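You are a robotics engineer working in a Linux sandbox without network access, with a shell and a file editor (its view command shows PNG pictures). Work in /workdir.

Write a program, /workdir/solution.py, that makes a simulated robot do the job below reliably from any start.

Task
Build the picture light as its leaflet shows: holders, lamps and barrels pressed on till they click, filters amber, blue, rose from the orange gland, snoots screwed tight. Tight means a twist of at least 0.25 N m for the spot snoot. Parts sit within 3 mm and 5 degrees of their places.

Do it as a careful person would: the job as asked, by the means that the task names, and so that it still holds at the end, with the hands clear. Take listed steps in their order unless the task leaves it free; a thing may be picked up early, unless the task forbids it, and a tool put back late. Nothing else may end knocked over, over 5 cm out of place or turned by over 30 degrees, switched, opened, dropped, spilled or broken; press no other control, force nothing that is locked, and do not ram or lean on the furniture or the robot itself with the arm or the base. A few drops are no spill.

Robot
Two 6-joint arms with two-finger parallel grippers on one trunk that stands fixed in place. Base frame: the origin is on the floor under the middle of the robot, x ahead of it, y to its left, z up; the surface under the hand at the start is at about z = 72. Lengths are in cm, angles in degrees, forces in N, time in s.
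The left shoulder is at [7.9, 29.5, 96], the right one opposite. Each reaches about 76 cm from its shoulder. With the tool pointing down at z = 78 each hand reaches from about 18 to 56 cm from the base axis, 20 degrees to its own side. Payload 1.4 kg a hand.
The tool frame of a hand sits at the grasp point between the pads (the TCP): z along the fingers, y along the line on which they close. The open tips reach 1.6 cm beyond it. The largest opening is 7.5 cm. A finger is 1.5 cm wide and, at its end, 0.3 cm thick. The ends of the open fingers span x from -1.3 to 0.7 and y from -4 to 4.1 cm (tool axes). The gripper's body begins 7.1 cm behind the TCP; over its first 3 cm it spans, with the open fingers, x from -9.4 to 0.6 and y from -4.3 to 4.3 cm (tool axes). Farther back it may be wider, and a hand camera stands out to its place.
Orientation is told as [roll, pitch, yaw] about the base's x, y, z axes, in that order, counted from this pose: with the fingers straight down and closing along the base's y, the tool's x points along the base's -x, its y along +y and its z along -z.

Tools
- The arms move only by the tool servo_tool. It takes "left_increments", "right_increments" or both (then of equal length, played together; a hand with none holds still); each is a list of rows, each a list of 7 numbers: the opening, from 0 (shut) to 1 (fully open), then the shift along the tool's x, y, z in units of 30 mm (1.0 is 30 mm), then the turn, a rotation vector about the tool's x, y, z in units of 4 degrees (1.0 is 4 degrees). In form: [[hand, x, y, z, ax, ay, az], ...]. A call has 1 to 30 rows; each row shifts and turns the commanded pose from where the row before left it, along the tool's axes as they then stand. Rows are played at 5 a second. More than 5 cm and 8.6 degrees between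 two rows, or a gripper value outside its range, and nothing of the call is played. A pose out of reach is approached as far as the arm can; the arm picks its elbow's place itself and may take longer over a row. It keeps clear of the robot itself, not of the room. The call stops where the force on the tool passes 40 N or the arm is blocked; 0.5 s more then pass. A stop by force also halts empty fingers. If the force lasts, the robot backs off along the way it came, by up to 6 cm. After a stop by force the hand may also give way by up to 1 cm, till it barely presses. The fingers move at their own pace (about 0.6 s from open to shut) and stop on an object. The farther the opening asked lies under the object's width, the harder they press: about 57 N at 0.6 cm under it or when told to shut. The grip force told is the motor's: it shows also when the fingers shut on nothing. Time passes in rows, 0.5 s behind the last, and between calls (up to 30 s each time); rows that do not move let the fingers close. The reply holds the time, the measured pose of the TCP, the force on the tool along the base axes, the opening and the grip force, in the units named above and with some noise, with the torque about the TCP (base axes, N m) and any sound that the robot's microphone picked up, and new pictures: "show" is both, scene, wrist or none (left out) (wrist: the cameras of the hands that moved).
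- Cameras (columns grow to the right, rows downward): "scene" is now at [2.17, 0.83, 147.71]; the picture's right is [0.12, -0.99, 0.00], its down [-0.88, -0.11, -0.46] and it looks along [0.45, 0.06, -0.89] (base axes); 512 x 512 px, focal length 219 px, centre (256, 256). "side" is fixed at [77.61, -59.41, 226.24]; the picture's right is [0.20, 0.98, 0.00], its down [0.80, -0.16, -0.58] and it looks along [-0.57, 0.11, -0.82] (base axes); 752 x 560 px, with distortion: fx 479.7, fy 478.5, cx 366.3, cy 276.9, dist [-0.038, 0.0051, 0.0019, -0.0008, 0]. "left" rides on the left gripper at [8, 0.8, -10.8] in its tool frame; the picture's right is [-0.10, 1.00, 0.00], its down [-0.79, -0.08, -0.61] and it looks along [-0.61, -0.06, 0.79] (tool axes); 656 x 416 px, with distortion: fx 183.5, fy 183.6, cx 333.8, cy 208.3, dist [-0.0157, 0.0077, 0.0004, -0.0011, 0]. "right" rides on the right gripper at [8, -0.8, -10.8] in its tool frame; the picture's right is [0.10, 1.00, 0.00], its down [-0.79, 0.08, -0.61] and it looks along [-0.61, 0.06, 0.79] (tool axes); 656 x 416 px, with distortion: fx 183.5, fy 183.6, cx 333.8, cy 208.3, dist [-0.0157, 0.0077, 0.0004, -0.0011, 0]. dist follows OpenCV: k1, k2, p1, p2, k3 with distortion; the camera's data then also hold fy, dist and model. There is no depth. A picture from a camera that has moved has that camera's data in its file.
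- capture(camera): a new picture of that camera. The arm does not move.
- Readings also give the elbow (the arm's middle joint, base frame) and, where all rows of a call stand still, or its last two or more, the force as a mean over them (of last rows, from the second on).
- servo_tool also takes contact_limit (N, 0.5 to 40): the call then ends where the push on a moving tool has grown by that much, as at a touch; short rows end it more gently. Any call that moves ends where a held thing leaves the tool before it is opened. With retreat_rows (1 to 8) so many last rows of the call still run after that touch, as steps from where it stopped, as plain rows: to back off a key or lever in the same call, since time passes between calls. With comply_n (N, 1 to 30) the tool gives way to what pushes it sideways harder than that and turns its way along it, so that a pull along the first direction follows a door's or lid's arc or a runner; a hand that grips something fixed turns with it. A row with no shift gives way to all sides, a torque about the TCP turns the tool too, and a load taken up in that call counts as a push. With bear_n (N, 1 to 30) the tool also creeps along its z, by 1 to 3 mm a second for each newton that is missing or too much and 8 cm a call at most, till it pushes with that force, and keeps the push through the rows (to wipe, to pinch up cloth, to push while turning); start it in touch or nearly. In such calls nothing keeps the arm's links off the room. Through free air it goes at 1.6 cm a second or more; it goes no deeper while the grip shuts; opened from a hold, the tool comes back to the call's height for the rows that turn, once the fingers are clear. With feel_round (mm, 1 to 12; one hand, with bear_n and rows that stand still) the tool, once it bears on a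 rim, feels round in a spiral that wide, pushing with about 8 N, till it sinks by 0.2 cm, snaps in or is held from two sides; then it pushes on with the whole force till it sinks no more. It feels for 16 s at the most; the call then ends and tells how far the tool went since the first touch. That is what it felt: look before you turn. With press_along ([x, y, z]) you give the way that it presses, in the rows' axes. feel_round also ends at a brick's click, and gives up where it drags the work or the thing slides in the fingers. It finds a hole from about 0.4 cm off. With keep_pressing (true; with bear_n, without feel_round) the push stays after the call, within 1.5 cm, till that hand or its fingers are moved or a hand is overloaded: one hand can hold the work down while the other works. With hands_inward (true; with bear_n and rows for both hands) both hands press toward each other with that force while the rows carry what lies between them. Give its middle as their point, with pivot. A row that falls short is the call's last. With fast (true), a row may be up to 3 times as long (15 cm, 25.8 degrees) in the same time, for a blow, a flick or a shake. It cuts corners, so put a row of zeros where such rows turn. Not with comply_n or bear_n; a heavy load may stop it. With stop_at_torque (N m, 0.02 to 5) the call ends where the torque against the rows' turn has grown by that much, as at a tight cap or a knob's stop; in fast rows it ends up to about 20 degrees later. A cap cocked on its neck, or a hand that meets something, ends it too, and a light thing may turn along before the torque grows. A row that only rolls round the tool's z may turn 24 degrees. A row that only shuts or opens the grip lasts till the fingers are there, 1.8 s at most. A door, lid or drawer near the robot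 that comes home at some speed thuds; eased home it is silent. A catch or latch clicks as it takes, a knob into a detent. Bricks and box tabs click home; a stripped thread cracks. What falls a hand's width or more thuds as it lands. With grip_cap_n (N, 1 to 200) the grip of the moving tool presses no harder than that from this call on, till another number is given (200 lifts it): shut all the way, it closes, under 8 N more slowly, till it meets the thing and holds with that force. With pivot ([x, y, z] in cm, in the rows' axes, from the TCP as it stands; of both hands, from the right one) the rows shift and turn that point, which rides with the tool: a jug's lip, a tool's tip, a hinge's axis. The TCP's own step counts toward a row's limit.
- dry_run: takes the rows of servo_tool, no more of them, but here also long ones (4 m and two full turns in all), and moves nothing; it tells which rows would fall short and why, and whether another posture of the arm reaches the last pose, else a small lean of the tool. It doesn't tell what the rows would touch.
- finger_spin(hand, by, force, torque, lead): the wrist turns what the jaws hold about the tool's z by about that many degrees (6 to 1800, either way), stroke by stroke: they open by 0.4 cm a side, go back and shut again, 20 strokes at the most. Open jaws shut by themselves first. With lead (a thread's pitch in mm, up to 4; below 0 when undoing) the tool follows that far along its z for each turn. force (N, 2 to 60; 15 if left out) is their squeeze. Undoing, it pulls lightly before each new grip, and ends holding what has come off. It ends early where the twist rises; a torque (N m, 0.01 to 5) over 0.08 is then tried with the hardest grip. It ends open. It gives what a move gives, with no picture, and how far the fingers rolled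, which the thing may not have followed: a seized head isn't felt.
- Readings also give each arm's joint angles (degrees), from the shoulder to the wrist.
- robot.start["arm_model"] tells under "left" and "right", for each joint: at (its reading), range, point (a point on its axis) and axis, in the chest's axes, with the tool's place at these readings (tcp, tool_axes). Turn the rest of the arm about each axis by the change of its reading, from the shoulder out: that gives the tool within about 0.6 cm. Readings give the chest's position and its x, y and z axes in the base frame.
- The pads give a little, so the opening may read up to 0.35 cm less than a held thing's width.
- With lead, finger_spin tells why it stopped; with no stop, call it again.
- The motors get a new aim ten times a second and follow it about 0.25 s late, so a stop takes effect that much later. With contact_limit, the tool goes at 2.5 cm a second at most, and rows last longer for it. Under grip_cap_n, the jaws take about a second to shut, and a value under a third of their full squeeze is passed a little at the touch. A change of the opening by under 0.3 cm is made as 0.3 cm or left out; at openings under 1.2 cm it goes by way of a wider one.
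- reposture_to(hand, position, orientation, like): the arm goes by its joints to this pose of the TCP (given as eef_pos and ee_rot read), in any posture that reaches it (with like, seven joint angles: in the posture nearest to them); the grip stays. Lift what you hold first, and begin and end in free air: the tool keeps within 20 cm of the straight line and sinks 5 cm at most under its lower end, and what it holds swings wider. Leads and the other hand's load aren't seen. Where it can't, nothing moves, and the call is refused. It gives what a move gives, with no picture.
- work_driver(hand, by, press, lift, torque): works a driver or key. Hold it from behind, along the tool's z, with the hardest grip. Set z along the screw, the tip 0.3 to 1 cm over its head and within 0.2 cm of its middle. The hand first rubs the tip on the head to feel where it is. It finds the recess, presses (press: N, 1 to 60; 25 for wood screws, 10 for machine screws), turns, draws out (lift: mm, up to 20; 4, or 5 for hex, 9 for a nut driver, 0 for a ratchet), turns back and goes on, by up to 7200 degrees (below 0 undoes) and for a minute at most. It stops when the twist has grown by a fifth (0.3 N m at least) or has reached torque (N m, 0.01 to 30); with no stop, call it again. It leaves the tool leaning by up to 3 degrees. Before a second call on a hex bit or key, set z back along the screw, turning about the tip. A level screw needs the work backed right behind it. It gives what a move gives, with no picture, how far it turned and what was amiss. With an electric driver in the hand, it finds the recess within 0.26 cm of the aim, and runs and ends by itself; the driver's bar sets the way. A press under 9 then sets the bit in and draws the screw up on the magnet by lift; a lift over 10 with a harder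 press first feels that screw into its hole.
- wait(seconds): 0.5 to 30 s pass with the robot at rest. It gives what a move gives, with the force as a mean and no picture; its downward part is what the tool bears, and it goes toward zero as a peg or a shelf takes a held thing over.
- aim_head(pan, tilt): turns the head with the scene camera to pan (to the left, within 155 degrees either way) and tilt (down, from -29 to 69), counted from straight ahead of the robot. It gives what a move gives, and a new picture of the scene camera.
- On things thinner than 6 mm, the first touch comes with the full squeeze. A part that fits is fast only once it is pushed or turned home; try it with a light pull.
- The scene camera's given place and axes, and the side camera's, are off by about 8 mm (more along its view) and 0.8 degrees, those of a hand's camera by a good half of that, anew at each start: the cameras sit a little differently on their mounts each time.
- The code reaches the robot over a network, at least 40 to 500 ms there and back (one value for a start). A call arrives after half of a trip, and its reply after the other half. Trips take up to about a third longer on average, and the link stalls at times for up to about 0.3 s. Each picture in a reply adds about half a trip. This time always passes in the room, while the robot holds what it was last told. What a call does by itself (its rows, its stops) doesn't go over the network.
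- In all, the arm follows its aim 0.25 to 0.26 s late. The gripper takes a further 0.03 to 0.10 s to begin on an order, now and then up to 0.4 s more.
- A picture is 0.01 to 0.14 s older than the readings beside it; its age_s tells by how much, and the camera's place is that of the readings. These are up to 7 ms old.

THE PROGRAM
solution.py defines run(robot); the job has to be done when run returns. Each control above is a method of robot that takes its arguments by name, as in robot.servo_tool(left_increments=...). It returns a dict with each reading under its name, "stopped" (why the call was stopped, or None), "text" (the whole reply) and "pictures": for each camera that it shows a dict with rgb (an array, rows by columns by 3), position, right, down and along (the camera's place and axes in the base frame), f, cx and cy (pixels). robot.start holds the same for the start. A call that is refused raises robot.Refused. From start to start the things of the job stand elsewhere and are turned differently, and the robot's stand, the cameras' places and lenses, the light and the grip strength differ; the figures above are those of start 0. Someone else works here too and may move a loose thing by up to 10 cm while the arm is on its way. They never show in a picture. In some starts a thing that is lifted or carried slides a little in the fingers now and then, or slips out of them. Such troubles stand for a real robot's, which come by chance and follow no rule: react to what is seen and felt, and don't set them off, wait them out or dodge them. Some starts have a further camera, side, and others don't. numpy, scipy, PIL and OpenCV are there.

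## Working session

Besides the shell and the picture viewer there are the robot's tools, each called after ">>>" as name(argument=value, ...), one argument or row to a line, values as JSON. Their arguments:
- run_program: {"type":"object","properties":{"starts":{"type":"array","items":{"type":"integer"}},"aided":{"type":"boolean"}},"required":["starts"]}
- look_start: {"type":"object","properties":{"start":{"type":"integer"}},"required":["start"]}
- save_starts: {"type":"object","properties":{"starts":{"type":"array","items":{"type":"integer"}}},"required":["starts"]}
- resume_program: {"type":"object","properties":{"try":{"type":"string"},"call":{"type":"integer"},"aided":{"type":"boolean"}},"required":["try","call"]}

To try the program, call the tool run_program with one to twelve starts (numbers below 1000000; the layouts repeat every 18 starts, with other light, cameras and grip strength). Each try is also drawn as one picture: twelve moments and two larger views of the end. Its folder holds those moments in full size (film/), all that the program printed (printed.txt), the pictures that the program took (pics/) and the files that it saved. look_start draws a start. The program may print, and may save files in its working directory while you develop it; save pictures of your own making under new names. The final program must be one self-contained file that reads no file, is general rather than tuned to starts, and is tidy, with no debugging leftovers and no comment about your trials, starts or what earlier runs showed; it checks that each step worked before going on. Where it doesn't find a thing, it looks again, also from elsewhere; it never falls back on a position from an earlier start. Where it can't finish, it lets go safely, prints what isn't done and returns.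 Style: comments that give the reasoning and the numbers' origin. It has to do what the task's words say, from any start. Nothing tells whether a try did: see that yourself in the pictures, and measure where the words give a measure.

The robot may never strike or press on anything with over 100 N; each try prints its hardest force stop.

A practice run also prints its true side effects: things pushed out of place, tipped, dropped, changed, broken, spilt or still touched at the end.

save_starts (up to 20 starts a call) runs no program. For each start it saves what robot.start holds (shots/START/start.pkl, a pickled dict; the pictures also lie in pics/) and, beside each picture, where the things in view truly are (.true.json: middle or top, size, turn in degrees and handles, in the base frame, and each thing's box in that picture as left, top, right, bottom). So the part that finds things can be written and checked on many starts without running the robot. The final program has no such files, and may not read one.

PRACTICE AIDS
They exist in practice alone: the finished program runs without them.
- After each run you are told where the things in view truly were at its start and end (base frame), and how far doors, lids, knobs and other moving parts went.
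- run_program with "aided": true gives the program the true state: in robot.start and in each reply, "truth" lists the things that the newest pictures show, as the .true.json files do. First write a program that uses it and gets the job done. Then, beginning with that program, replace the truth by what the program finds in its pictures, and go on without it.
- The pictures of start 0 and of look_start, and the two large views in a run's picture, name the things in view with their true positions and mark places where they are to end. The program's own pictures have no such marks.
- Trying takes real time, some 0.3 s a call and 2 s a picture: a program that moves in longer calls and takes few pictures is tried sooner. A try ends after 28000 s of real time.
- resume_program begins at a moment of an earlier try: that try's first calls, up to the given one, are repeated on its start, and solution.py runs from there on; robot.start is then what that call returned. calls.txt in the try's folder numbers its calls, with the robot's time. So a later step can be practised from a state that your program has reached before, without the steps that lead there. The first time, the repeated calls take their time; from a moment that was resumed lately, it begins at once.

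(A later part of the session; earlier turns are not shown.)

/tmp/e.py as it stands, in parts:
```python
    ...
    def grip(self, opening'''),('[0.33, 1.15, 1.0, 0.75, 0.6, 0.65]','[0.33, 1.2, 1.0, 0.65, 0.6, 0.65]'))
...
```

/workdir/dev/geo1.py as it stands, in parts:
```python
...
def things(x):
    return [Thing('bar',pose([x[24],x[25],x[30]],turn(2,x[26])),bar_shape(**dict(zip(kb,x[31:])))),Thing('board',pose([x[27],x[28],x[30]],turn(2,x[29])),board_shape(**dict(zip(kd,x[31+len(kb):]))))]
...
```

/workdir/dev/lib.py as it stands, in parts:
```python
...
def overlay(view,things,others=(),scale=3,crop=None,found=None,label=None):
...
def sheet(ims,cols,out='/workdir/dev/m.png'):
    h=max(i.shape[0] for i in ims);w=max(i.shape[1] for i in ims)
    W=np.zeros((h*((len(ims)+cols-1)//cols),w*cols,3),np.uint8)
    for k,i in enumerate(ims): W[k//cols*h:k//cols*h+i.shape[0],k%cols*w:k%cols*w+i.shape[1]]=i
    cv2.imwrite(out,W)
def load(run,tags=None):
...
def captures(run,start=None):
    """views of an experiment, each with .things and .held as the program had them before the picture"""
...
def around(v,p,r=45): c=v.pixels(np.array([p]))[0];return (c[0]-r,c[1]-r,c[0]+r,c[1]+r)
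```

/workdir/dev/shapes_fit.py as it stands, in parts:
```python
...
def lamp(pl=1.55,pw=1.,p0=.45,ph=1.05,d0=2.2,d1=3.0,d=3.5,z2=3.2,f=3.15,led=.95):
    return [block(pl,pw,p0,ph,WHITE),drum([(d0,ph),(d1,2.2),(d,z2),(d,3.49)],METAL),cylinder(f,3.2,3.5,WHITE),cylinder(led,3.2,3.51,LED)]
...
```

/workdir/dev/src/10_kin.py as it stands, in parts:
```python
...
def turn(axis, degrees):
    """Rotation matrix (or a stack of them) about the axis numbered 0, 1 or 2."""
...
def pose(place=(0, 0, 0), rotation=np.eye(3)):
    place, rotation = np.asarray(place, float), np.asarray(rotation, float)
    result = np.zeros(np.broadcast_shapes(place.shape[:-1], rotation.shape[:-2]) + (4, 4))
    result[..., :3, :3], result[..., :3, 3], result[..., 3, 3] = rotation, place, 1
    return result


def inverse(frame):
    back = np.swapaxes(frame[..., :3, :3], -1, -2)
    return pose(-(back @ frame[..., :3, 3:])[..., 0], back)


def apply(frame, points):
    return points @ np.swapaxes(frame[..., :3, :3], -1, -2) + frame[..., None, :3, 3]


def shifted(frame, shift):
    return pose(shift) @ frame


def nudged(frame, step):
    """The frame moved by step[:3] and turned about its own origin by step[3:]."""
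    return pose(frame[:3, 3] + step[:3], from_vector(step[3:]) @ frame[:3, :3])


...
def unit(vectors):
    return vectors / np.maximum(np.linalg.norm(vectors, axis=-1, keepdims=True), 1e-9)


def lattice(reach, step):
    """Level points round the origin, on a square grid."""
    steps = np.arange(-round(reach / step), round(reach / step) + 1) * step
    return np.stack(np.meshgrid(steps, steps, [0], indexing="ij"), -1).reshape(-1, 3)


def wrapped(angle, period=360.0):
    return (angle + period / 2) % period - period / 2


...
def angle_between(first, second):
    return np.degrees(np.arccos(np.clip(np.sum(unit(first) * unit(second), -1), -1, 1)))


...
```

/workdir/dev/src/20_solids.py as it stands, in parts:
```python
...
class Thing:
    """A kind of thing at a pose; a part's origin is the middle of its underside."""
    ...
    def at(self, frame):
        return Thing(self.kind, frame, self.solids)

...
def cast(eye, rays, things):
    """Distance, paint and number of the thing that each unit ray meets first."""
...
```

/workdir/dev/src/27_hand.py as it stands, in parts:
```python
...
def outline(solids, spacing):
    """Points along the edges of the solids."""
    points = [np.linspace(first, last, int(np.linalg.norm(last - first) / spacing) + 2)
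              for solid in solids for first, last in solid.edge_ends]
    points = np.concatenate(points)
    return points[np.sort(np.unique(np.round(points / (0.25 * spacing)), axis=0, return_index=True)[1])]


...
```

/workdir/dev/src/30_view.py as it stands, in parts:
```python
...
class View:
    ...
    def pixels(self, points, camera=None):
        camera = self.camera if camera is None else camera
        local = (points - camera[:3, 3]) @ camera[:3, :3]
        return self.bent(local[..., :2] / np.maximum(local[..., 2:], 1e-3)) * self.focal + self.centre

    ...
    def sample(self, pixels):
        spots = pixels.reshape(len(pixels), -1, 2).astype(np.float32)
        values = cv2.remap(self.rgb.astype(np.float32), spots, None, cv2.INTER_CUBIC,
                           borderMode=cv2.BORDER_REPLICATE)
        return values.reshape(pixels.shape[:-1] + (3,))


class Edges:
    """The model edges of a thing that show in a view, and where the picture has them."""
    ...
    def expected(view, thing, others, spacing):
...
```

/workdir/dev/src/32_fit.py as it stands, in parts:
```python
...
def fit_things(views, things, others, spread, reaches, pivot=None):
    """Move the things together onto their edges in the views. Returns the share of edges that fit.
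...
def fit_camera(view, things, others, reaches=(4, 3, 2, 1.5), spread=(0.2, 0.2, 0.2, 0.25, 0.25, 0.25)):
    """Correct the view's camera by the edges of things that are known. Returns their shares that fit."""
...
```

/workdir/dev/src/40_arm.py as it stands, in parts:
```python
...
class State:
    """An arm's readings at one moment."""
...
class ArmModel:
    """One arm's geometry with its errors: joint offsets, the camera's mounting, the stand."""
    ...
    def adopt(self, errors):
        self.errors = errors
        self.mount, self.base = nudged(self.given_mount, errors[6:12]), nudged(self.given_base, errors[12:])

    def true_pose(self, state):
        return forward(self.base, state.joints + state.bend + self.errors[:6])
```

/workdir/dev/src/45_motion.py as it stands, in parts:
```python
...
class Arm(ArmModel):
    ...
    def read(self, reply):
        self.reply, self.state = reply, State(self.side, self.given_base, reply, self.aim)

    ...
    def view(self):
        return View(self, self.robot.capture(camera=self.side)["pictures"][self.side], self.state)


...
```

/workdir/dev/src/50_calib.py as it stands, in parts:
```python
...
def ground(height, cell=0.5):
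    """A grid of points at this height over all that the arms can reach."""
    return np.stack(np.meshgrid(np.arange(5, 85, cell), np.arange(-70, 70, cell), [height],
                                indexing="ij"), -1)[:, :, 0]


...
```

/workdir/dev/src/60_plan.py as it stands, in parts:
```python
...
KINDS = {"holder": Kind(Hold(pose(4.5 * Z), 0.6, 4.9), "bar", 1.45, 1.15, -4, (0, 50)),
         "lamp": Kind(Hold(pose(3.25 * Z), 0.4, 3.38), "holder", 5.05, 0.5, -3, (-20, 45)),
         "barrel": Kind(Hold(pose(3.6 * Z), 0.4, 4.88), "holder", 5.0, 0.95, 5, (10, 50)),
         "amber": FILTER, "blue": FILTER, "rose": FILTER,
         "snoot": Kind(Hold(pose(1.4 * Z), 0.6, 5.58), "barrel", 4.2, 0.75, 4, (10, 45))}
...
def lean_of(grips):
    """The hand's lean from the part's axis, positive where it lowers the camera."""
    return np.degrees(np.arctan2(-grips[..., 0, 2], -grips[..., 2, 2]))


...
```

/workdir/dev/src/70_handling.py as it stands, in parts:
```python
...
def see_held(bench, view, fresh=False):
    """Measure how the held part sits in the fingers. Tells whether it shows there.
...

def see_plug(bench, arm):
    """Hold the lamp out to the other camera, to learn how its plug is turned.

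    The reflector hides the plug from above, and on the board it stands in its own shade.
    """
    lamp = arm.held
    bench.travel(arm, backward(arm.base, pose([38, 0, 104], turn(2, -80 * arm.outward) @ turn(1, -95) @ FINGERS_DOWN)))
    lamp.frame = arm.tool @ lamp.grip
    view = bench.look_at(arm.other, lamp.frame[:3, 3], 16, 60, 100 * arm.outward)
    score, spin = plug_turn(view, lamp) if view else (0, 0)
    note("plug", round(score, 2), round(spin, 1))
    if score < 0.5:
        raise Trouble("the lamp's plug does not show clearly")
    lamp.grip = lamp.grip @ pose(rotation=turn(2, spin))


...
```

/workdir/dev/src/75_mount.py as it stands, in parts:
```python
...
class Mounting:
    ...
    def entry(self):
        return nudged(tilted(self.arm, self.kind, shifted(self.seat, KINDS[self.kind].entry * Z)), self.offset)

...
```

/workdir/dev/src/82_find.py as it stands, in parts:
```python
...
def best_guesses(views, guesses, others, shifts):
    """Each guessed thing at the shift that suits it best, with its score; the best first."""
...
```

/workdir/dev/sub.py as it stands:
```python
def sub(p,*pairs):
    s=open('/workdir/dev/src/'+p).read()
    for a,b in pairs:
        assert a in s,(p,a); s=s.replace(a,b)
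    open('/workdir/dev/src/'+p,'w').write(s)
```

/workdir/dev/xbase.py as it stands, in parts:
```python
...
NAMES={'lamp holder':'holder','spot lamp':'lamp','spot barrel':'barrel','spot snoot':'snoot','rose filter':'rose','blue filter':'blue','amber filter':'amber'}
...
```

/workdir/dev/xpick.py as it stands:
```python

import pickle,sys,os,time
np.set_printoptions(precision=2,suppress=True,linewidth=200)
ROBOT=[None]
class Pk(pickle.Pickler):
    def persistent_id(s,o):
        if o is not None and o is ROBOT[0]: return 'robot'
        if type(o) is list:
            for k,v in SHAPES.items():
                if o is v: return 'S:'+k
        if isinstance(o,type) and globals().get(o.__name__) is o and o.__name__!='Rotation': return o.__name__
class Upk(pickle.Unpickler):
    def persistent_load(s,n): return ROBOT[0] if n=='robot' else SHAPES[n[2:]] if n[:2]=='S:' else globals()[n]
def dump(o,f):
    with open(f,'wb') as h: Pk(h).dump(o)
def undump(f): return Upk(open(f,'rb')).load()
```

```bash
cd /workdir/dev; cat > t49.py <<'E'
exec(open('/workdir/dev/lib.py').read())
D=[]
for run,st,calls in (('040_start48',None,(345,381,438,471)),('040_start49',None,(207,243,373)),('040_start50',None,(310,321)),('038_start36','033_start36',(252,259,293,328))):
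    V=captures(run,st);off=0 if not st else 121
    for c in calls:
        v=[v for v in V if v.i+off==c]
        if not v: print(run,c,[v.i+off for v in V]);continue
        v=v[0];S=v.entry['state'];side=[s for s in S['held']][0]
        log=pickle.load(open('/workdir/runs/'+run+'/log.pkl','rb'));s0=pickle.load(open('/workdir/runs/'+(st or run)+'/log.pkl','rb'))[0]['rep']
        a=ArmModel(side,s0);a.adopt(S['errors'][side]);a.base=S['base'][side]
        s=State(side,a.given_base,v.last['rep'] if hasattr(v,'last') else [e for e in log[:v.i] if 'left_eef_pos' in e['rep']][-1]['rep'],v.entry['aim'][side])
        tool=a.true_pose(s);lamp=Thing('lamp',tool@S['held'][side][1])
        tr=[t for t in v.entry['rep'].get('truth',[]) if t['name']=='spot lamp' and t['centre'][2]>90]
        print(run,c,side,v.arm.side,'dist %.1f'%np.linalg.norm(v.eye-lamp.frame[:3,3]),'off axis %.0f'%angle_between(v.eye-lamp.frame[:3,3],-lamp.frame[:3,2]),'px',v.pixels(lamp.frame[None,:3,3])[0].round(),[(t['centre'],t['yaw'],t['tilt']) for t in tr],lamp.middle)
        D.append((run,c,v,lamp,tool,s.width))
dump(D,'plugs.pk')
sheet([overlay(v,[],scale=4,crop=around(v,l.frame[:3,3],36),label='%s %d'%(r[-2:],c)) for r,c,v,l,_,_ in D],5)
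E
python3 t49.py
```

```text
040_start48 345 right left dist 15.4 off axis 25 px [347. 133.] [([37.1, 1.5, 104.4], 13.0, 80)] [ 38.27   1.55 104.32]
040_start48 381 left right dist 16.0 off axis 24 px [332. 141.] [([37.0, -1.5, 103.9], -166.0, 79)] [ 38.19  -1.9  103.57]
040_start48 438 left right dist 16.1 off axis 33 px [324. 144.] [([36.9, -1.4, 103.8], -128.0, 69)] [ 38.27  -1.55 103.57]
040_start48 471 left right dist 16.2 off axis 36 px [323. 144.] [([37.0, -1.5, 103.7], -126.0, 67)] [ 38.05  -1.79 103.37]
040_start49 207 left right dist 15.5 off axis 27 px [330. 133.] [([37.3, -0.8, 103.7], -4.0, 78)] [ 37.97  -1.66 103.38]
040_start49 243 left right dist 15.6 off axis 18 px [327. 133.] [([37.7, -0.6, 103.9], 13.0, 88)] [ 38.23  -1.43 103.51]
040_start49 373 left right dist 15.7 off axis 19 px [327. 135.] [([37.7, -1.0, 103.7], 13.0, 88)] [ 38.09  -1.85 103.29]
040_start50 310 left right dist 16.3 off axis 18 px [327. 137.] [([37.0, -0.9, 103.4], -168.0, 88)] [ 38.45  -1.71 103.4 ]
040_start50 321 left right dist 16.7 off axis 19 px [331. 139.] [([36.9, -0.8, 103.0], -166.0, 87)] [ 38.5   -1.66 102.9 ]
038_start36 252 left right dist 16.0 off axis 16 px [329. 134.] [([37.4, -1.7, 103.9], 12.0, 92)] [ 38.07  -1.82 103.53]
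038_start36 259 left right dist 15.9 off axis 18 px [328. 137.] [([37.6, -1.7, 104.4], 12.0, 92)] [ 38.41  -1.87 104.01]
038_start36 293 left right dist 16.1 off axis 26 px [329. 134.] [([37.3, -1.7, 103.4], 3.0, 78)] [ 38.09  -1.78 103.15]
038_start36 328 left right dist 16.2 off axis 12 px [332. 134.] [([37.3, -2.0, 104.1], -127.0, 98)] [ 38.15  -1.75 103.88]
```

View /workdir/dev/m.png

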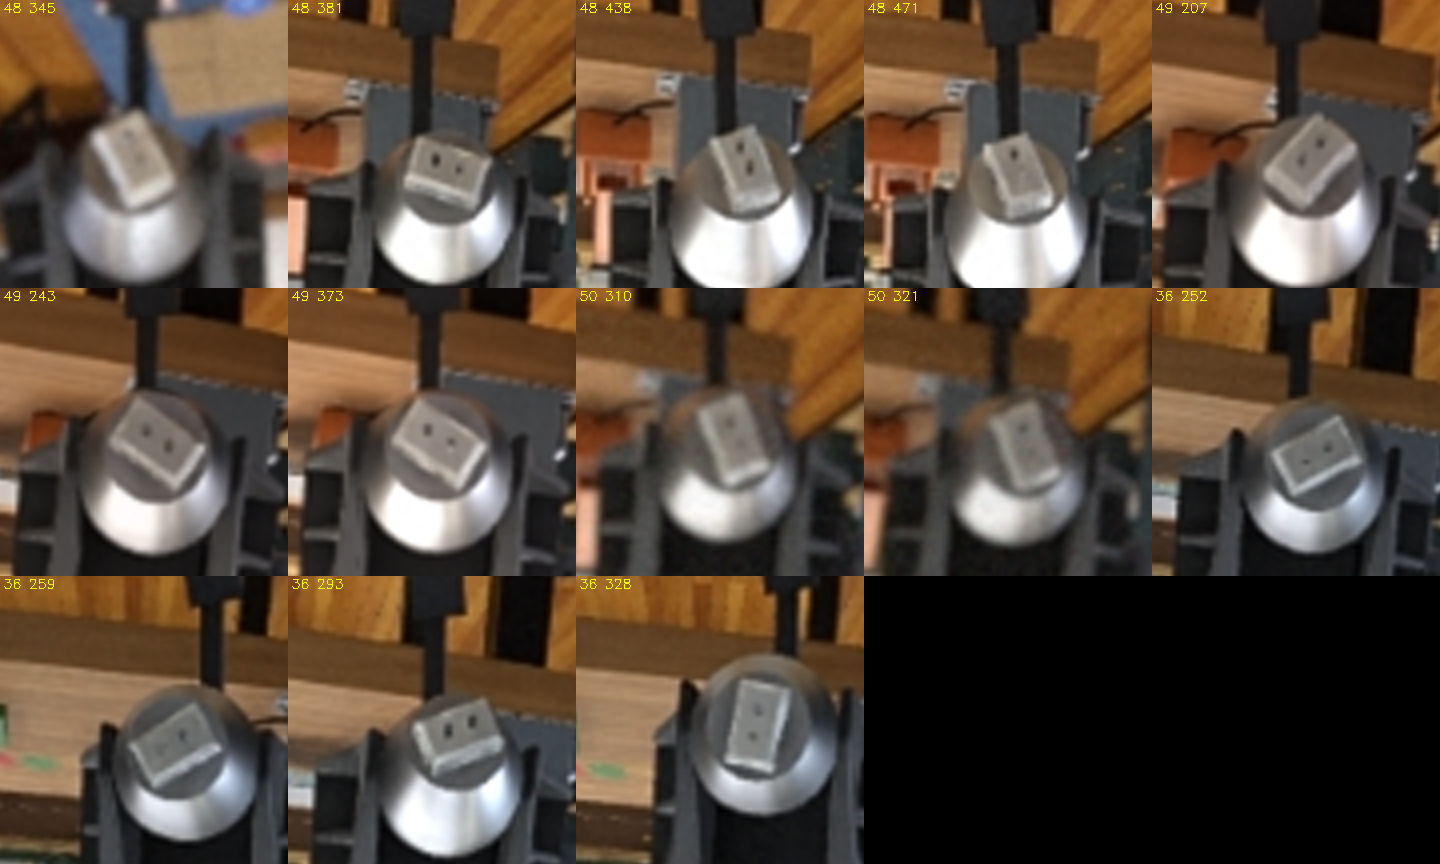

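```bash
cd /workdir/dev; cat > t50.py <<'E'
exec(open('/workdir/dev/lib.py').read())
import time
D=undump('plugs.pk')
def plug_turn(view, lamp):
    """How well the lamp's plug shows, white on the dull end of the reflector, and how far it is turned."""
    body = Thing("lamp", lamp.frame, lamp.solids[1:3])
    guesses = [body.at(shifted(lamp.frame, far * unit(lamp.middle - view.eye))) for far in (-1.5, 0, 1.5)]
    s0,body = best_guesses([view], guesses, [], lattice(1.5, 0.1) @ lamp.frame[:3, :3].T)[0]
    fit_things([view], [body], [], (1, 1, 1, 2, 2, 2), (3, 2, 1.5))
    face = apply(body.frame, lattice(1.8, 0.04) + 0.4 * Z)
    rays, scores = unit(face - view.eye), []
    grey = np.log(view.sample(view.pixels(face)).mean(1) + 15).reshape(91, 91)
    spins = np.arange(0, 180, 3)
    for spin in spins:
        end = Thing("lamp", body.frame @ pose(rotation=turn(2, spin)), [*lamp.solids[:2], *lamp.solids[5:]])
        paints = cast(view.eye, rays, [end])[1].reshape(91, 91)[R:-R, R:-R]
        pattern = cv2.GaussianBlur(np.float32(paints == WHITE), (0, 0), 2)
        m=cv2.matchTemplate(grey, pattern, cv2.TM_CCOEFF_NORMED, mask=np.uint8((paints != UNKNOWN)&(cv2.dilate(np.uint8(paints==WHITE),np.ones((K,K)))>0)))
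        scores.append((m.max(),*np.unravel_index(m.argmax(),m.shape)))
    scores=np.array(scores);k=scores[:,0].argmax()
    far=np.abs(wrapped(spins-spins[k],180))>25
    print('%.2f'%s0,body.frame[:3,3]-lamp.frame[:3,3],'best %.2f spin %d'%(scores[k,0],spins[k]),scores[k,1:]-R,'next %.2f'%scores[far,0].max())
    return Thing("lamp", body.frame @ pose([*(0.04*(scores[k,1:]-R)),0],rotation=turn(2, spins[k])),lamp.solids[:3])
R=6;K=11;ims=[]
for r,c,v,l,tool,w in D:
    t=time.time();e=plug_turn(v,l)
    ims.append(overlay(v,[e],scale=4,crop=around(v,l.frame[:3,3],36),label='%s %d'%(r[-2:],c)))
print(time.time()-t)
sheet(ims,5)
E
OMP_NUM_THREADS=1 python3 t50.py
```

```text
0.47 [-0.3  -0.15 -0.17] best 0.79 spin 45 [0. 1.] next 0.51
0.52 [-0.7   1.55 -0.05] best 0.63 spin 99 [-2.  2.] next 0.52
0.48 [-0.42 -0.41  0.06] best 0.68 spin 135 [1. 0.] next 0.35
0.50 [-0.11 -0.28  0.16] best 0.62 spin 0 [-1. -1.] next 0.34
0.55 [-0.18 -0.34 -0.01] best 0.78 spin 39 [0. 0.] next 0.50
0.50 [-0.1  -0.5   0.06] best 0.70 spin 51 [0. 0.] next 0.40
0.49 [-0.25  1.12 -0.23] best 0.68 spin 159 [0. 2.] next 0.42
0.47 [-0.26  0.06  0.86] best 0.46 spin 18 [ 6. -6.] next 0.44
0.46 [-0.16 -0.95  1.08] best 0.50 spin 135 [-6. -6.] next 0.43
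0.51 [-0.36  0.02  0.17] best 0.69 spin 6 [ 0. -1.] next 0.39
0.51 [-0.6   1.28  0.06] best 0.63 spin 9 [0. 1.] next 0.41
0.52 [-0.87  1.59 -0.38] best 0.66 spin 60 [-2.  2.] next 0.51
0.48 [-0.58 -0.63  0.05] best 0.80 spin 168 [ 0. -1.] next 0.53
0.44322657585144043
```

View /workdir/dev/m.png

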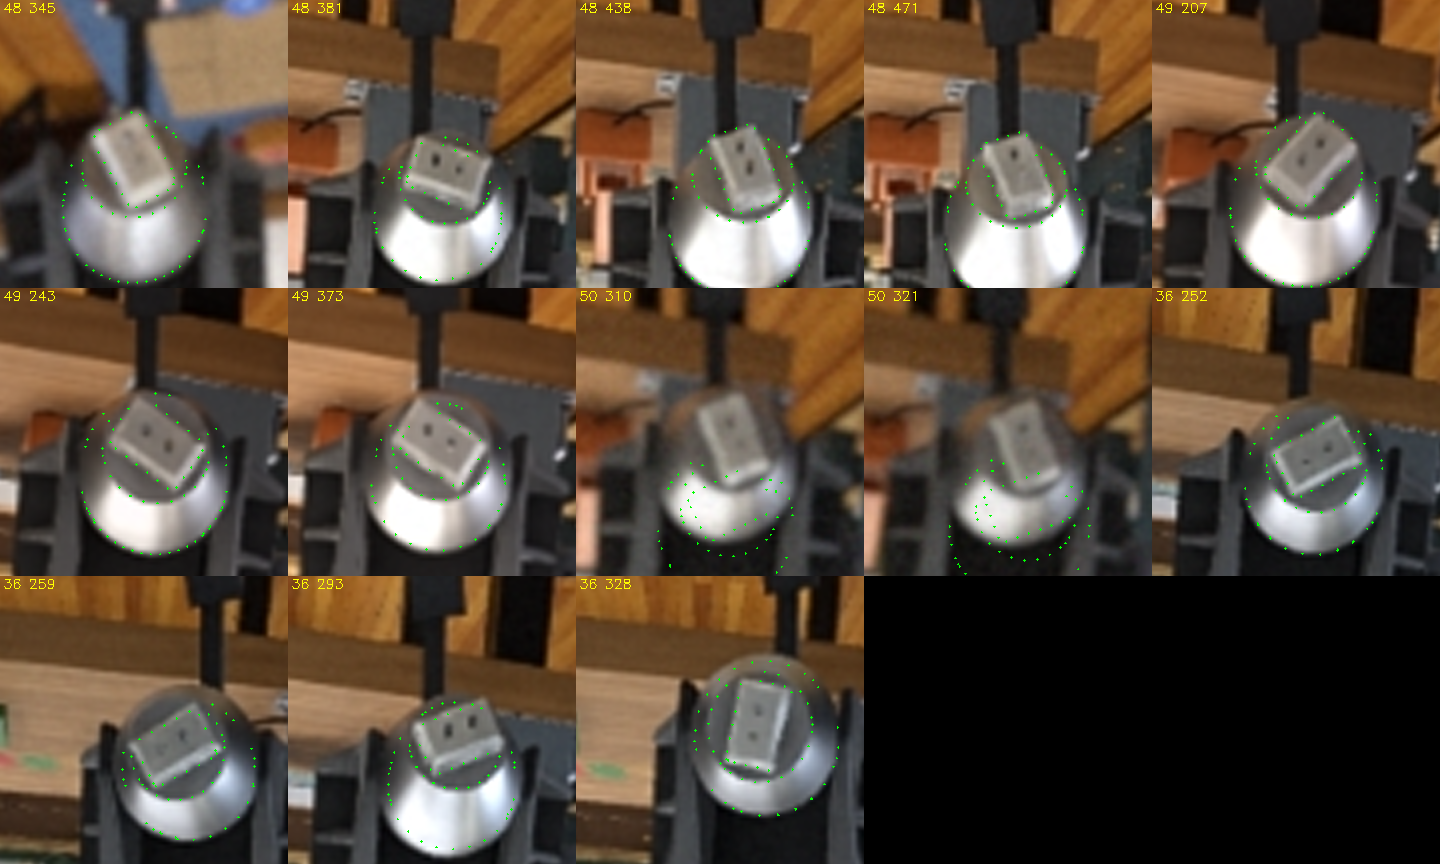

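```bash
cd /workdir/dev; cat > t50.py <<'E'
exec(open('/workdir/dev/lib.py').read())
import time
D=undump('plugs.pk')
def plug_turn(view, lamp):
    """How well the lamp's plug shows and how far it is turned.

    The plug is a light, even oblong on a darker ground. The bright reflector has far more
    contrast, so only the direction of each edge counts, and not its strength.
    """
    slopes = view.slopes.mean(-1)
    directions = slopes / np.hypot(np.linalg.norm(slopes, axis=-1, keepdims=True), TAU)
    shifts = np.stack(np.meshgrid(*[np.arange(-18, 18.1, 0.5)] * 2), -1).reshape(-1, 1, 2)
    fits = []
    for spin in np.arange(0, 180, 3):
        plug = Thing("plug", lamp.frame @ pose(rotation=turn(2, spin)), lamp.solids[:1])
        points, normals, _ = Edges.expected(view, plug, [], 1.5)
        pixels = view.pixels(apply(plug.frame, points))
        inwards = normals * np.sign(np.sum(normals * (pixels.mean(0) - pixels), 1))[:, None]
        best=[]
        for scale in (0.92,1,1.08):
            found = cv2.remap(directions, np.float32(pixels.mean(0)+scale*(pixels-pixels.mean(0)) + shifts), None, cv2.INTER_LINEAR)
            s=(np.sum(found * inwards, -1) - np.abs(np.cross(found, inwards))).mean(1)
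            best.append((s.max(), spin, *shifts[s.argmax(),0],scale))
        fits.append(max(best))
    fits=np.array(fits);k=fits[:,0].argmax();far=np.abs(wrapped(fits[:,1]-fits[k,1],180))>25
    print(fits[k],'next %.2f'%fits[far,0].max())
    f=lamp.frame @ pose(rotation=turn(2, fits[k,1]));c=view.pixels(f[None,:3,3]+.7*f[:3,2]);d=np.linalg.norm(f[:3,3]+.7*f[:3,2]-view.eye)
    return Thing('p',shifted(f,(view.rays(c+fits[k,2:4])[0]/fits[k,4]-view.rays(c)[0])*d),lamp.solids[:1])
ims=[]
for TAU in (.01,.03):
  for r,c,v,l,tool,w in D:
    t=time.time();e=plug_turn(v,l)
    if TAU>.02: ims.append(overlay(v,[e],scale=4,crop=around(v,l.frame[:3,3],36),label='%s %d'%(r[-2:],c)))
  print(time.time()-t)
sheet(ims,5)
E
OMP_NUM_THREADS=1 python3 -W ignore t50.py
```

```text
[ 0.78 45.   -3.5   0.    0.92] next 0.55
[ 0.7 93.   3.5  2.5  1. ] next 0.57
[  0.7  135.     6.     1.5    0.92] next 0.43
[0.67 0.   2.   2.   0.92] next 0.43
[ 0.78 39.    3.   -0.5   1.  ] next 0.52
[ 0.78 51.    3.    0.    1.  ] next 0.52
[  0.79 162.     0.5    0.     1.  ] next 0.45
[  0.7  111.     3.    -0.5    0.92] next 0.66
[ 0.67  9.   -3.5  16.    0.92] next 0.67
[0.73 6.   4.   3.   1.  ] next 0.46
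[0.72 6.   6.   3.5  1.  ] next 0.54
[ 0.76 60.    6.   -0.5   1.  ] next 0.52
[  0.74 168.     7.5    0.     1.  ] next 0.54
1.6004056930541992
[ 0.76 45.   -3.5  -0.5   1.  ] next 0.51
[ 0.69 93.    3.5   2.5   1.  ] next 0.54
[  0.69 135.     6.     1.5    0.92] next 0.38
[0.66 0.   2.   2.   0.92] next 0.40
[ 0.76 39.    3.   -0.5   1.  ] next 0.46
[ 0.76 51.    3.    0.    1.  ] next 0.48
[  0.77 162.     0.5    0.     1.  ] next 0.43
[  0.67 114.     3.    -1.     0.92] next 0.64
[ 0.66  9.   -3.5  16.    0.92] next 0.63
[0.72 6.   4.   3.   1.  ] next 0.45
[0.7 6.  6.  3.5 1. ] next 0.53
[ 0.75 60.    6.   -0.5   1.  ] next 0.48
[  0.73 168.     7.5    0.     1.  ] next 0.50
1.6019318103790283
```

View /workdir/dev/m.png

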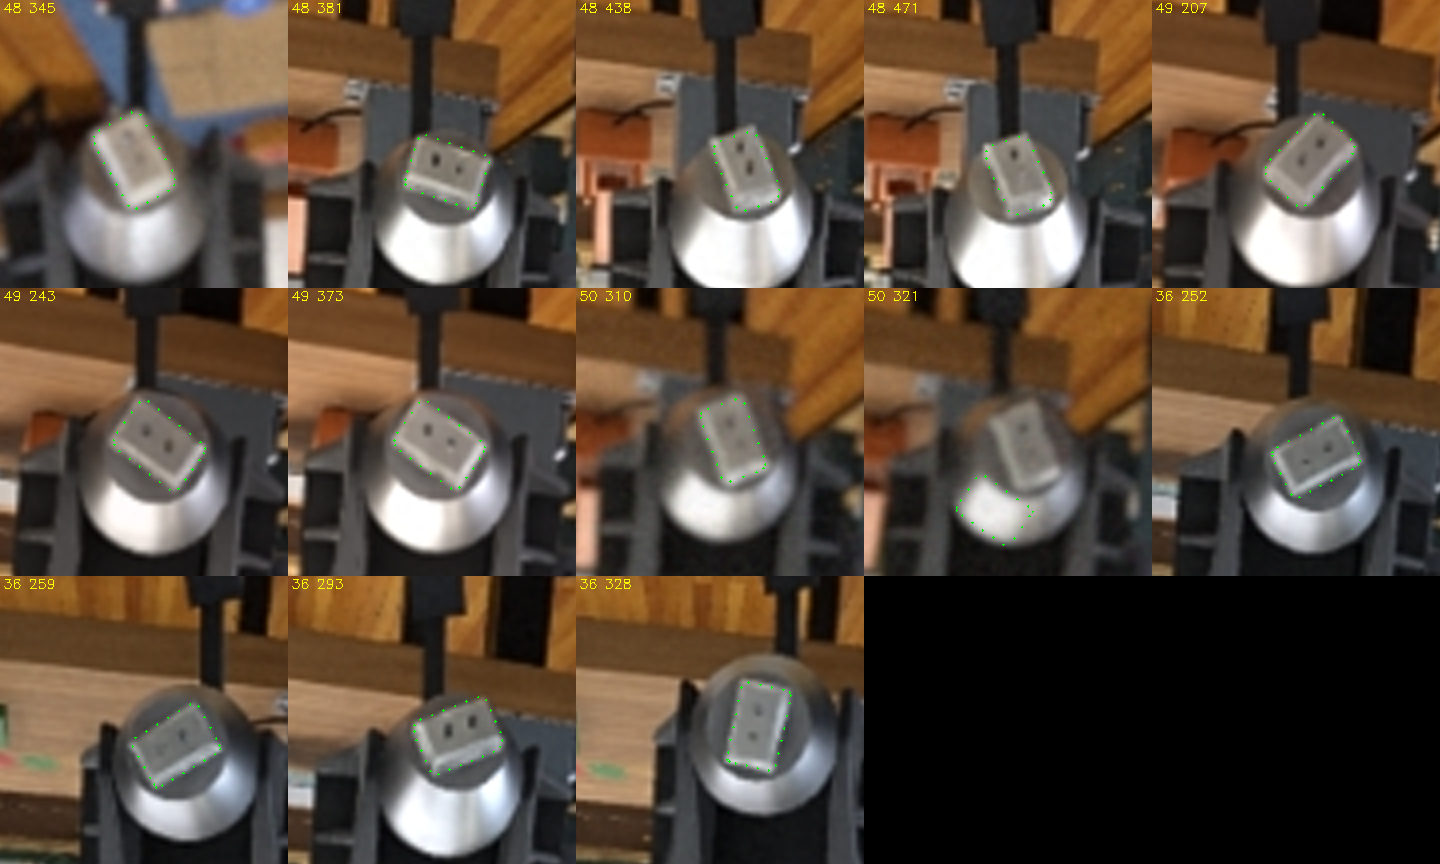

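```bash
cd /workdir/dev; cat > e1.py <<'E'
from sub import sub
s=open('src/70_handling.py').read()
a=s.index('def plug_turn');b=s.index('def see_plug')
s=s[:a]+'''def plug_turn(view, lamp):
    """How well the lamp's plug shows, and how far it is turned.

    The plug is a light oblong on a darker ground, at its place within the reflector's rim. The
    reflector's highlight has far more contrast, so only the directions of the edges count.
    """
    slopes = view.slopes.mean(-1)
    directions = slopes / np.hypot(np.linalg.norm(slopes, axis=-1, keepdims=True), 0.03)
    middle = view.pixels(lamp.frame[:3, 3])
    shifts = lattice(16, 0.5)[:, None, :2]  # pixels: out here, the hands may be 1.4 cm off each other

    def match(solid, spin, polarity):
        """A score for each size and shift of the solid's outline."""
        thing = Thing("lamp", lamp.frame @ pose(rotation=turn(2, spin)), [solid])
        points, normals, _ = Edges.expected(view, thing, [], 1.5)
        pixels = view.pixels(apply(thing.frame, points))
        inwards = normals * np.sign(np.sum(normals * (pixels.mean(0) - pixels), 1))[:, None]
        found = np.array([cv2.remap(directions, np.float32(middle + size * (pixels - middle) + shifts), None, cv2.INTER_LINEAR)
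                          for size in (0.92, 0.98, 1.04)])
        along = np.sum(found * inwards[:, ::-1] * [1, -1], -1)
        return np.mean(polarity(np.sum(found * inwards, -1)) - np.abs(along), -1)

    rim = match(lamp.solids[2], 0, np.abs)
    scores = np.array([np.max(match(lamp.solids[0], spin, np.positive) + 0.5 * rim) for spin in range(0, 180, 3)])
    # The best turn must stand out from those more than 25 degrees off it.
    best, apart = scores.argmax(), wrapped(np.arange(60) - scores.argmax(), 60)
    near = np.maximum(scores - scores[best] + 0.06, 0) * (np.abs(apart) < 5)
    return scores[best] - scores[np.abs(apart) > 8].max(), 3 * (best + np.average(apart, weights=near))


'''+s[b:]
open('src/70_handling.py','w').write(s)
E
python3 e1.py; cat > t50.py <<'E'
exec(open('/workdir/dev/lib.py').read())
import time
D=undump('plugs.pk');rng=np.random.default_rng(0)
for r,c,v,l,tool,w in D:
    t=time.time();o=[plug_turn(v,l)];t=time.time()-t
    for k in range(3): o.append(plug_turn(v,l.at(nudged(l.frame,np.r_[rng.normal(0,.3,3),rng.normal(0,2,3)]))))
    print(r,c,np.round(o,2).ravel(),round(t,1))
E
OMP_NUM_THREADS=1 python3 t50.py
```

```text
040_start48 345 [ 0.53 44.61  0.48 42.92  0.52 43.55  0.56 42.32] 3.1
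040_start48 381 [ 0.43 93.19  0.46 96.73  0.51 93.66  0.43 92.56] 2.8
040_start48 438 [  0.59 134.55   0.4  138.02   0.55 131.28   0.51 134.05] 3.1
040_start48 471 [ 0.51 -0.58  0.53  2.74  0.4  -0.98  0.38 -2.11] 2.6
040_start49 207 [ 0.66 38.48  0.33 39.14  0.55 39.15  0.46 40.23] 2.7
040_start49 243 [ 0.63 51.08  0.56 49.61  0.55 48.8   0.56 50.99] 2.6
040_start49 373 [  0.65 161.04   0.57 161.55   0.45 158.95   0.59 160.41] 2.5
040_start50 310 [  0.26 111.86   0.24 114.15   0.25 108.61   0.2  111.68] 2.5
040_start50 321 [ 0.17 42.79  0.53 43.68  0.42 42.23  0.46 41.19] 2.6
038_start36 252 [0.5  4.63 0.53 5.2  0.27 1.08 0.46 9.03] 3.1
038_start36 259 [ 0.48  5.85  0.45  7.33  0.47 10.58  0.41  8.54] 3.3
038_start36 293 [ 0.57 59.64  0.51 62.71  0.42 59.66  0.49 59.87] 3.2
038_start36 328 [  0.39 169.43   0.55 170.72   0.45 166.73   0.4  164.58] 3.1
```

```bash
cd /workdir/dev; cat > t51.py <<'E'
exec(open('/workdir/dev/lib.py').read())
class Bn:
    def __init__(s,t): s.t=t
    def scene(s): return s.t
for run,st in [('040_start%d'%k,None) for k in (47,48,49,50,51,52)]+[('038_start36','033_start36')]:
    V=captures(run,st);prev=None
    for v in V:
        if v.held and not (prev and prev.held) and prev:
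            h=v.held;k=h.kind;h.hold=KINDS[k].hold
            T=lambda w,p:min([t for t in w.entry['rep'].get('truth',[]) if NAMES.get(t['name'])==k] or [dict(centre=[0,0,0],tilt=0)],key=lambda t:np.linalg.norm(np.array(t['centre'])-p))
            t1=T(v,h.middle);t0=T(prev,h.middle-4*Z)
            p0=min([t for t in prev.things if t.kind==k],key=lambda t:np.linalg.norm(t.middle-h.middle+4*Z))
            g0=h.grip.copy();see_held(Bn(v.things),v,True);m=inverse(v.tool)[:3,:3]@(h.middle-h.at(v.tool@g0).middle)
            fit_camera(v,[v.things[1],v.things[0]],v.things+[h]);hh=h.at(v.tool@h.grip)
            print(run[-2:],v.i,'%-6s tilt %3d lean %4.0f'%(k,t0['tilt'] or 0,lean_of(g0)),'lying dz %.2f'%(p0.middle[2]-t0['centre'][2]),'held dz %.2f'%(hh.middle[2]-t1['centre'][2]),'fit moved',m,'dxy err',(hh.middle-t1['centre'])[:2]-(p0.middle-t0['centre'])[:2])
        prev=v
E
OMP_NUM_THREADS=1 python3 t51.py 2>&1 | sort -k3,3 -s | cut -c1-130
```

```text
    t1=T(v,h.middle);t0=T(prev,h.middle-4*Z)
                                                                   ^^^^^
NameError: name 'NAMES' is not defined
    T=lambda w,p:min([t for t in w.entry['rep'].get('truth',[]) if NAMES.get(t['name'])==k] or [dict(centre=[0,0,0],tilt=0)],key=l
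  File "/workdir/dev/t51.py", line 11, in <module>
  File "/workdir/dev/t51.py", line 10, in <lambda>
Traceback (most recent call last):
```

```bash
cd /workdir/dev; grep -h "^NAMES" xbase.py >> lib.py; OMP_NUM_THREADS=1 python3 t51.py 2>&1 | sort -k3,3 -s | cut -c1-130
```

```text
48 599 amber  tilt   0 lean   26 lying dz -0.03 held dz -0.16 fit moved [-0.5   0.07  0.27] dxy err [ 0.16 -0.34]
48 509 barrel tilt   0 lean   16 lying dz -0.05 held dz -0.05 fit moved [ 0.02 -0.04 -0.01] dxy err [-0.03 -0.08]
48 536 barrel tilt   0 lean   25 lying dz -0.08 held dz -0.13 fit moved [ 0.01 -0.04 -0.02] dxy err [-0.02 -0.03]
48 568 barrel tilt   0 lean   36 lying dz -0.05 held dz -0.08 fit moved [ 0.06  0.1  -0.08] dxy err [-0.03 -0.01]
36 290 barrel tilt   0 lean   16 lying dz -0.06 held dz -0.10 fit moved [-0.06 -0.03  0.04] dxy err [0.08 0.  ]
36 370 barrel tilt   0 lean   26 lying dz -0.05 held dz 0.01 fit moved [ 0.13 -0.03 -0.04] dxy err [-0.01 -0.03]
48 656 blue   tilt   0 lean   25 lying dz -0.01 held dz 0.02 fit moved [-0.12  0.07  0.08] dxy err [-0.07 -0.82]
48 693 blue   tilt   0 lean   26 lying dz -0.06 held dz -0.15 fit moved [-0.22  0.09  0.12] dxy err [ 0.09 -0.36]
47 100 holder tilt   0 lean    5 lying dz -0.10 held dz -0.21 fit moved [ 0.06 -0.03  0.  ] dxy err [-0.07 -0.03]
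47 125 holder tilt   0 lean   15 lying dz -0.17 held dz -0.11 fit moved [-0.04 -0.02  0.03] dxy err [0.01 0.03]
47 166 holder tilt  68 lean   45 lying dz -0.24 held dz -0.32 fit moved [-0.01  0.03  0.02] dxy err [-0.02 -0.05]
47 233 holder tilt  68 lean   56 lying dz -0.12 held dz -0.22 fit moved [0.03 0.   0.06] dxy err [ 0.11 -0.06]
47 499 holder tilt  44 lean   26 lying dz -0.48 held dz -0.52 fit moved [0. 0. 0.] dxy err [1.19 0.14]
47 518 holder tilt  31 lean   26 lying dz -3.97 held dz 0.03 fit moved [-0.35 -0.19  0.22] dxy err [-0.88 11.3 ]
47 563 holder tilt  92 lean  106 lying dz -0.08 held dz -0.02 fit moved [-0.03  0.01  0.01] dxy err [ 0.08 -0.04]
47 583 holder tilt  92 lean  -45 lying dz -0.06 held dz 0.06 fit moved [ 0.12 -0.03 -0.14] dxy err [-0.06 -0.08]
47 600 holder tilt   0 lean   15 lying dz -0.05 held dz 0.02 fit moved [-0.02  0.01  0.03] dxy err [-0.13 -0.07]
48 173 holder tilt   0 lean    6 lying dz -0.06 held dz -0.04 fit moved [-0.08 -0.02  0.  ] dxy err [-0.18 -0.  ]
48 199 holder tilt   0 lean   15 lying dz -0.18 held dz -0.24 fit moved [-0.23 -0.03  0.07] dxy err [0.01 0.16]
48 258 holder tilt 180 lean -135 lying dz -0.16 held dz -0.50 fit moved [ 0.09 -0.04  0.6 ] dxy err [ 0.22 -0.31]
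48 276 holder tilt  92 lean  -85 lying dz -0.04 held dz -0.02 fit moved [-0.07 -0.06  0.01] dxy err [-0.11  0.02]
48 294 holder tilt  92 lean   46 lying dz -0.01 held dz 0.06 fit moved [-0.    0.12  0.01] dxy err [0.07 0.01]
49 100 holder tilt   0 lean    5 lying dz -0.13 held dz -0.19 fit moved [ 0.03 -0.02 -0.  ] dxy err [-0.02  0.07]
49 128 holder tilt   0 lean    5 lying dz -0.07 held dz -0.12 fit moved [0.   0.01 0.01] dxy err [ 0.07 -0.04]
49 154 holder tilt  68 lean   85 lying dz -0.31 held dz -0.28 fit moved [ 0.07 -0.01 -0.04] dxy err [-0.08 -0.21]
49 172 holder tilt  68 lean   25 lying dz -0.07 held dz -0.11 fit moved [ 0.02 -0.01  0.03] dxy err [-0.03  0.01]
50 122 holder tilt   0 lean    5 lying dz 0.02 held dz 0.11 fit moved [ 0.12 -0.17 -0.  ] dxy err [-0.33 -0.26]
50 165 holder tilt   0 lean   15 lying dz -0.19 held dz -0.13 fit moved [-0.09 -0.14  0.05] dxy err [-0.01 -0.07]
50 205 holder tilt  69 lean   35 lying dz -0.19 held dz -0.20 fit moved [ 0.11 -0.11  0.09] dxy err [ 0.03 -0.09]
50 263 holder tilt   1 lean   31 lying dz -0.08 held dz -0.33 fit moved [-0.05  0.01  0.06] dxy err [ 0.14 -5.38]
50 277 holder tilt  68 lean   25 lying dz 0.01 held dz -0.07 fit moved [ 0.07 -0.09  0.12] dxy err [ 0.15 -0.15]
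51 100 holder tilt   0 lean    5 lying dz -0.13 held dz -0.24 fit moved [-0.04 -0.08  0.03] dxy err [ 0.07 -0.03]
51 127 holder tilt   0 lean    5 lying dz -0.10 held dz -0.16 fit moved [ 0.02 -0.09 -0.01] dxy err [0.03 0.05]
51 153 holder tilt  95 lean   65 lying dz -0.11 held dz -0.05 fit moved [ 0.11 -0.1   0.04] dxy err [ 0.13 -0.16]
51 172 holder tilt  89 lean  -45 lying dz 0.07 held dz 0.13 fit moved [ 0.35 -0.14 -0.28] dxy err [ 1.   -0.97]
51 190 holder tilt   0 lean   15 lying dz -0.02 held dz 0.09 fit moved [ 0.26 -0.08 -0.05] dxy err [ 0.08 -0.34]
52 122 holder tilt   0 lean    5 lying dz -0.10 held dz -0.07 fit moved [-0.   -0.05  0.01] dxy err [-0.01 -0.09]
52 155 holder tilt   0 lean   15 lying dz -0.21 held dz -0.23 fit moved [-0.09 -0.04  0.05] dxy err [ 0.03 -0.01]
36 11 holder tilt   0 lean    5 lying dz -0.17 held dz -0.11 fit moved [-0.11 -0.02  0.01] dxy err [-0.    0.08]
36 36 holder tilt   0 lean    5 lying dz -0.08 held dz -0.05 fit moved [ 0.01 -0.02  0.01] dxy err [-0.03  0.04]
36 61 holder tilt  68 lean  -65 lying dz -0.12 held dz -0.19 fit moved [ 0.05 -0.08  0.02] dxy err [0.12 0.19]
36 78 holder tilt  68 lean   35 lying dz -0.03 held dz -0.08 fit moved [-0.03 -0.03  0.03] dxy err [-0.05  0.04]
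36 98 holder tilt   0 lean    6 lying dz -0.08 held dz -0.01 fit moved [ 0.04  0.05 -0.01] dxy err [ 0.08 -0.02]
48 340 lamp   tilt   0 lean   15 lying dz -0.15 held dz -0.12 fit moved [-0.31 -0.03  0.09] dxy err [-0.1   0.13]
48 352 lamp   tilt  80 lean   15 lying dz -29.50 held dz -0.27 fit moved [-0.04  0.01  0.01] dxy err [-19.49 -13.09]
48 376 lamp   tilt   0 lean   15 lying dz -0.10 held dz -0.05 fit moved [-0.04  0.07  0.01] dxy err [0.   0.03]
48 387 lamp   tilt   0 lean   15 lying dz 0.06 held dz 0.03 fit moved [-0.01  0.03  0.  ] dxy err [0.03 0.04]
48 433 lamp   tilt   0 lean   26 lying dz -0.08 held dz -0.05 fit moved [-0.06  0.08  0.01] dxy err [-0.05 -0.  ]
48 444 lamp   tilt   0 lean   26 lying dz -0.04 held dz -0.00 fit moved [ 0.06  0.   -0.04] dxy err [0.15 0.1 ]
48 477 lamp   tilt   0 lean   28 lying dz -0.05 held dz 0.04 fit moved [-0.   -0.02 -0.  ] dxy err [0.1  0.14]
49 202 lamp   tilt   0 lean   16 lying dz -0.20 held dz -0.05 fit moved [ 0.17  0.03 -0.06] dxy err [ 0.03 -0.06]
49 213 lamp   tilt  78 lean   16 lying dz -28.53 held dz 0.02 fit moved [-0.03  0.02 -0.  ] dxy err [ -9.99 -21.86]
49 238 lamp   tilt   0 lean    6 lying dz -0.07 held dz 0.07 fit moved [ 0.19  0.06 -0.01] dxy err [0.1  0.08]
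49 249 lamp   tilt   0 lean    8 lying dz -0.04 held dz 0.14 fit moved [-0.01 -0.01  0.01] dxy err [0.08 0.06]
49 379 lamp   tilt   0 lean    8 lying dz -0.05 held dz 0.05 fit moved [-0.01  0.01  0.01] dxy err [0.22 0.02]
50 305 lamp   tilt   0 lean    6 lying dz -0.09 held dz 0.06 fit moved [ 0.07  0.11 -0.01] dxy err [0.1  0.02]
50 316 lamp   tilt   0 lean    8 lying dz -0.11 held dz -0.02 fit moved [ 0.01  0.   -0.01] dxy err [0.17 0.41]
50 327 lamp   tilt   0 lean    8 lying dz -0.11 held dz 0.03 fit moved [-0.   -0.01  0.01] dxy err [0.24 0.17]
36 126 lamp   tilt   0 lean    6 lying dz -0.10 held dz -0.00 fit moved [ 0.02  0.05 -0.01] dxy err [ 0.14 -0.04]
36 144 lamp   tilt   0 lean    6 lying dz -0.04 held dz -0.13 fit moved [-0.01 -0.01  0.  ] dxy err [ 0.04 -0.18]
36 167 lamp   tilt   0 lean   15 lying dz -0.31 held dz -0.16 fit moved [ 0.17  0.07 -0.06] dxy err [-0.07 -0.07]
36 178 lamp   tilt   0 lean   15 lying dz -0.05 held dz -0.19 fit moved [-0.04 -0.03  0.01] dxy err [-0.03  0.1 ]
36 202 lamp   tilt   0 lean   -5 lying dz -0.04 held dz 0.06 fit moved [0.09 0.08 0.01] dxy err [0.01 0.01]
36 213 lamp   tilt   0 lean   -2 lying dz -0.05 held dz -0.05 fit moved [-0.02  0.01  0.  ] dxy err [0.18 0.02]
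48 725 rose   tilt   0 lean   25 lying dz 0.10 held dz 0.13 fit moved [-0.21  0.    0.11] dxy err [0.02 0.19]
48 772 snoot  tilt   0 lean   16 lying dz -0.15 held dz -0.05 fit moved [-0.31  0.06  0.12] dxy err [0.15 0.05]
48 1067 snoot  tilt  19 lean   35 lying dz -0.04 held dz -0.13 fit moved [0.   0.09 0.02] dxy err [-0.03  0.23]
```

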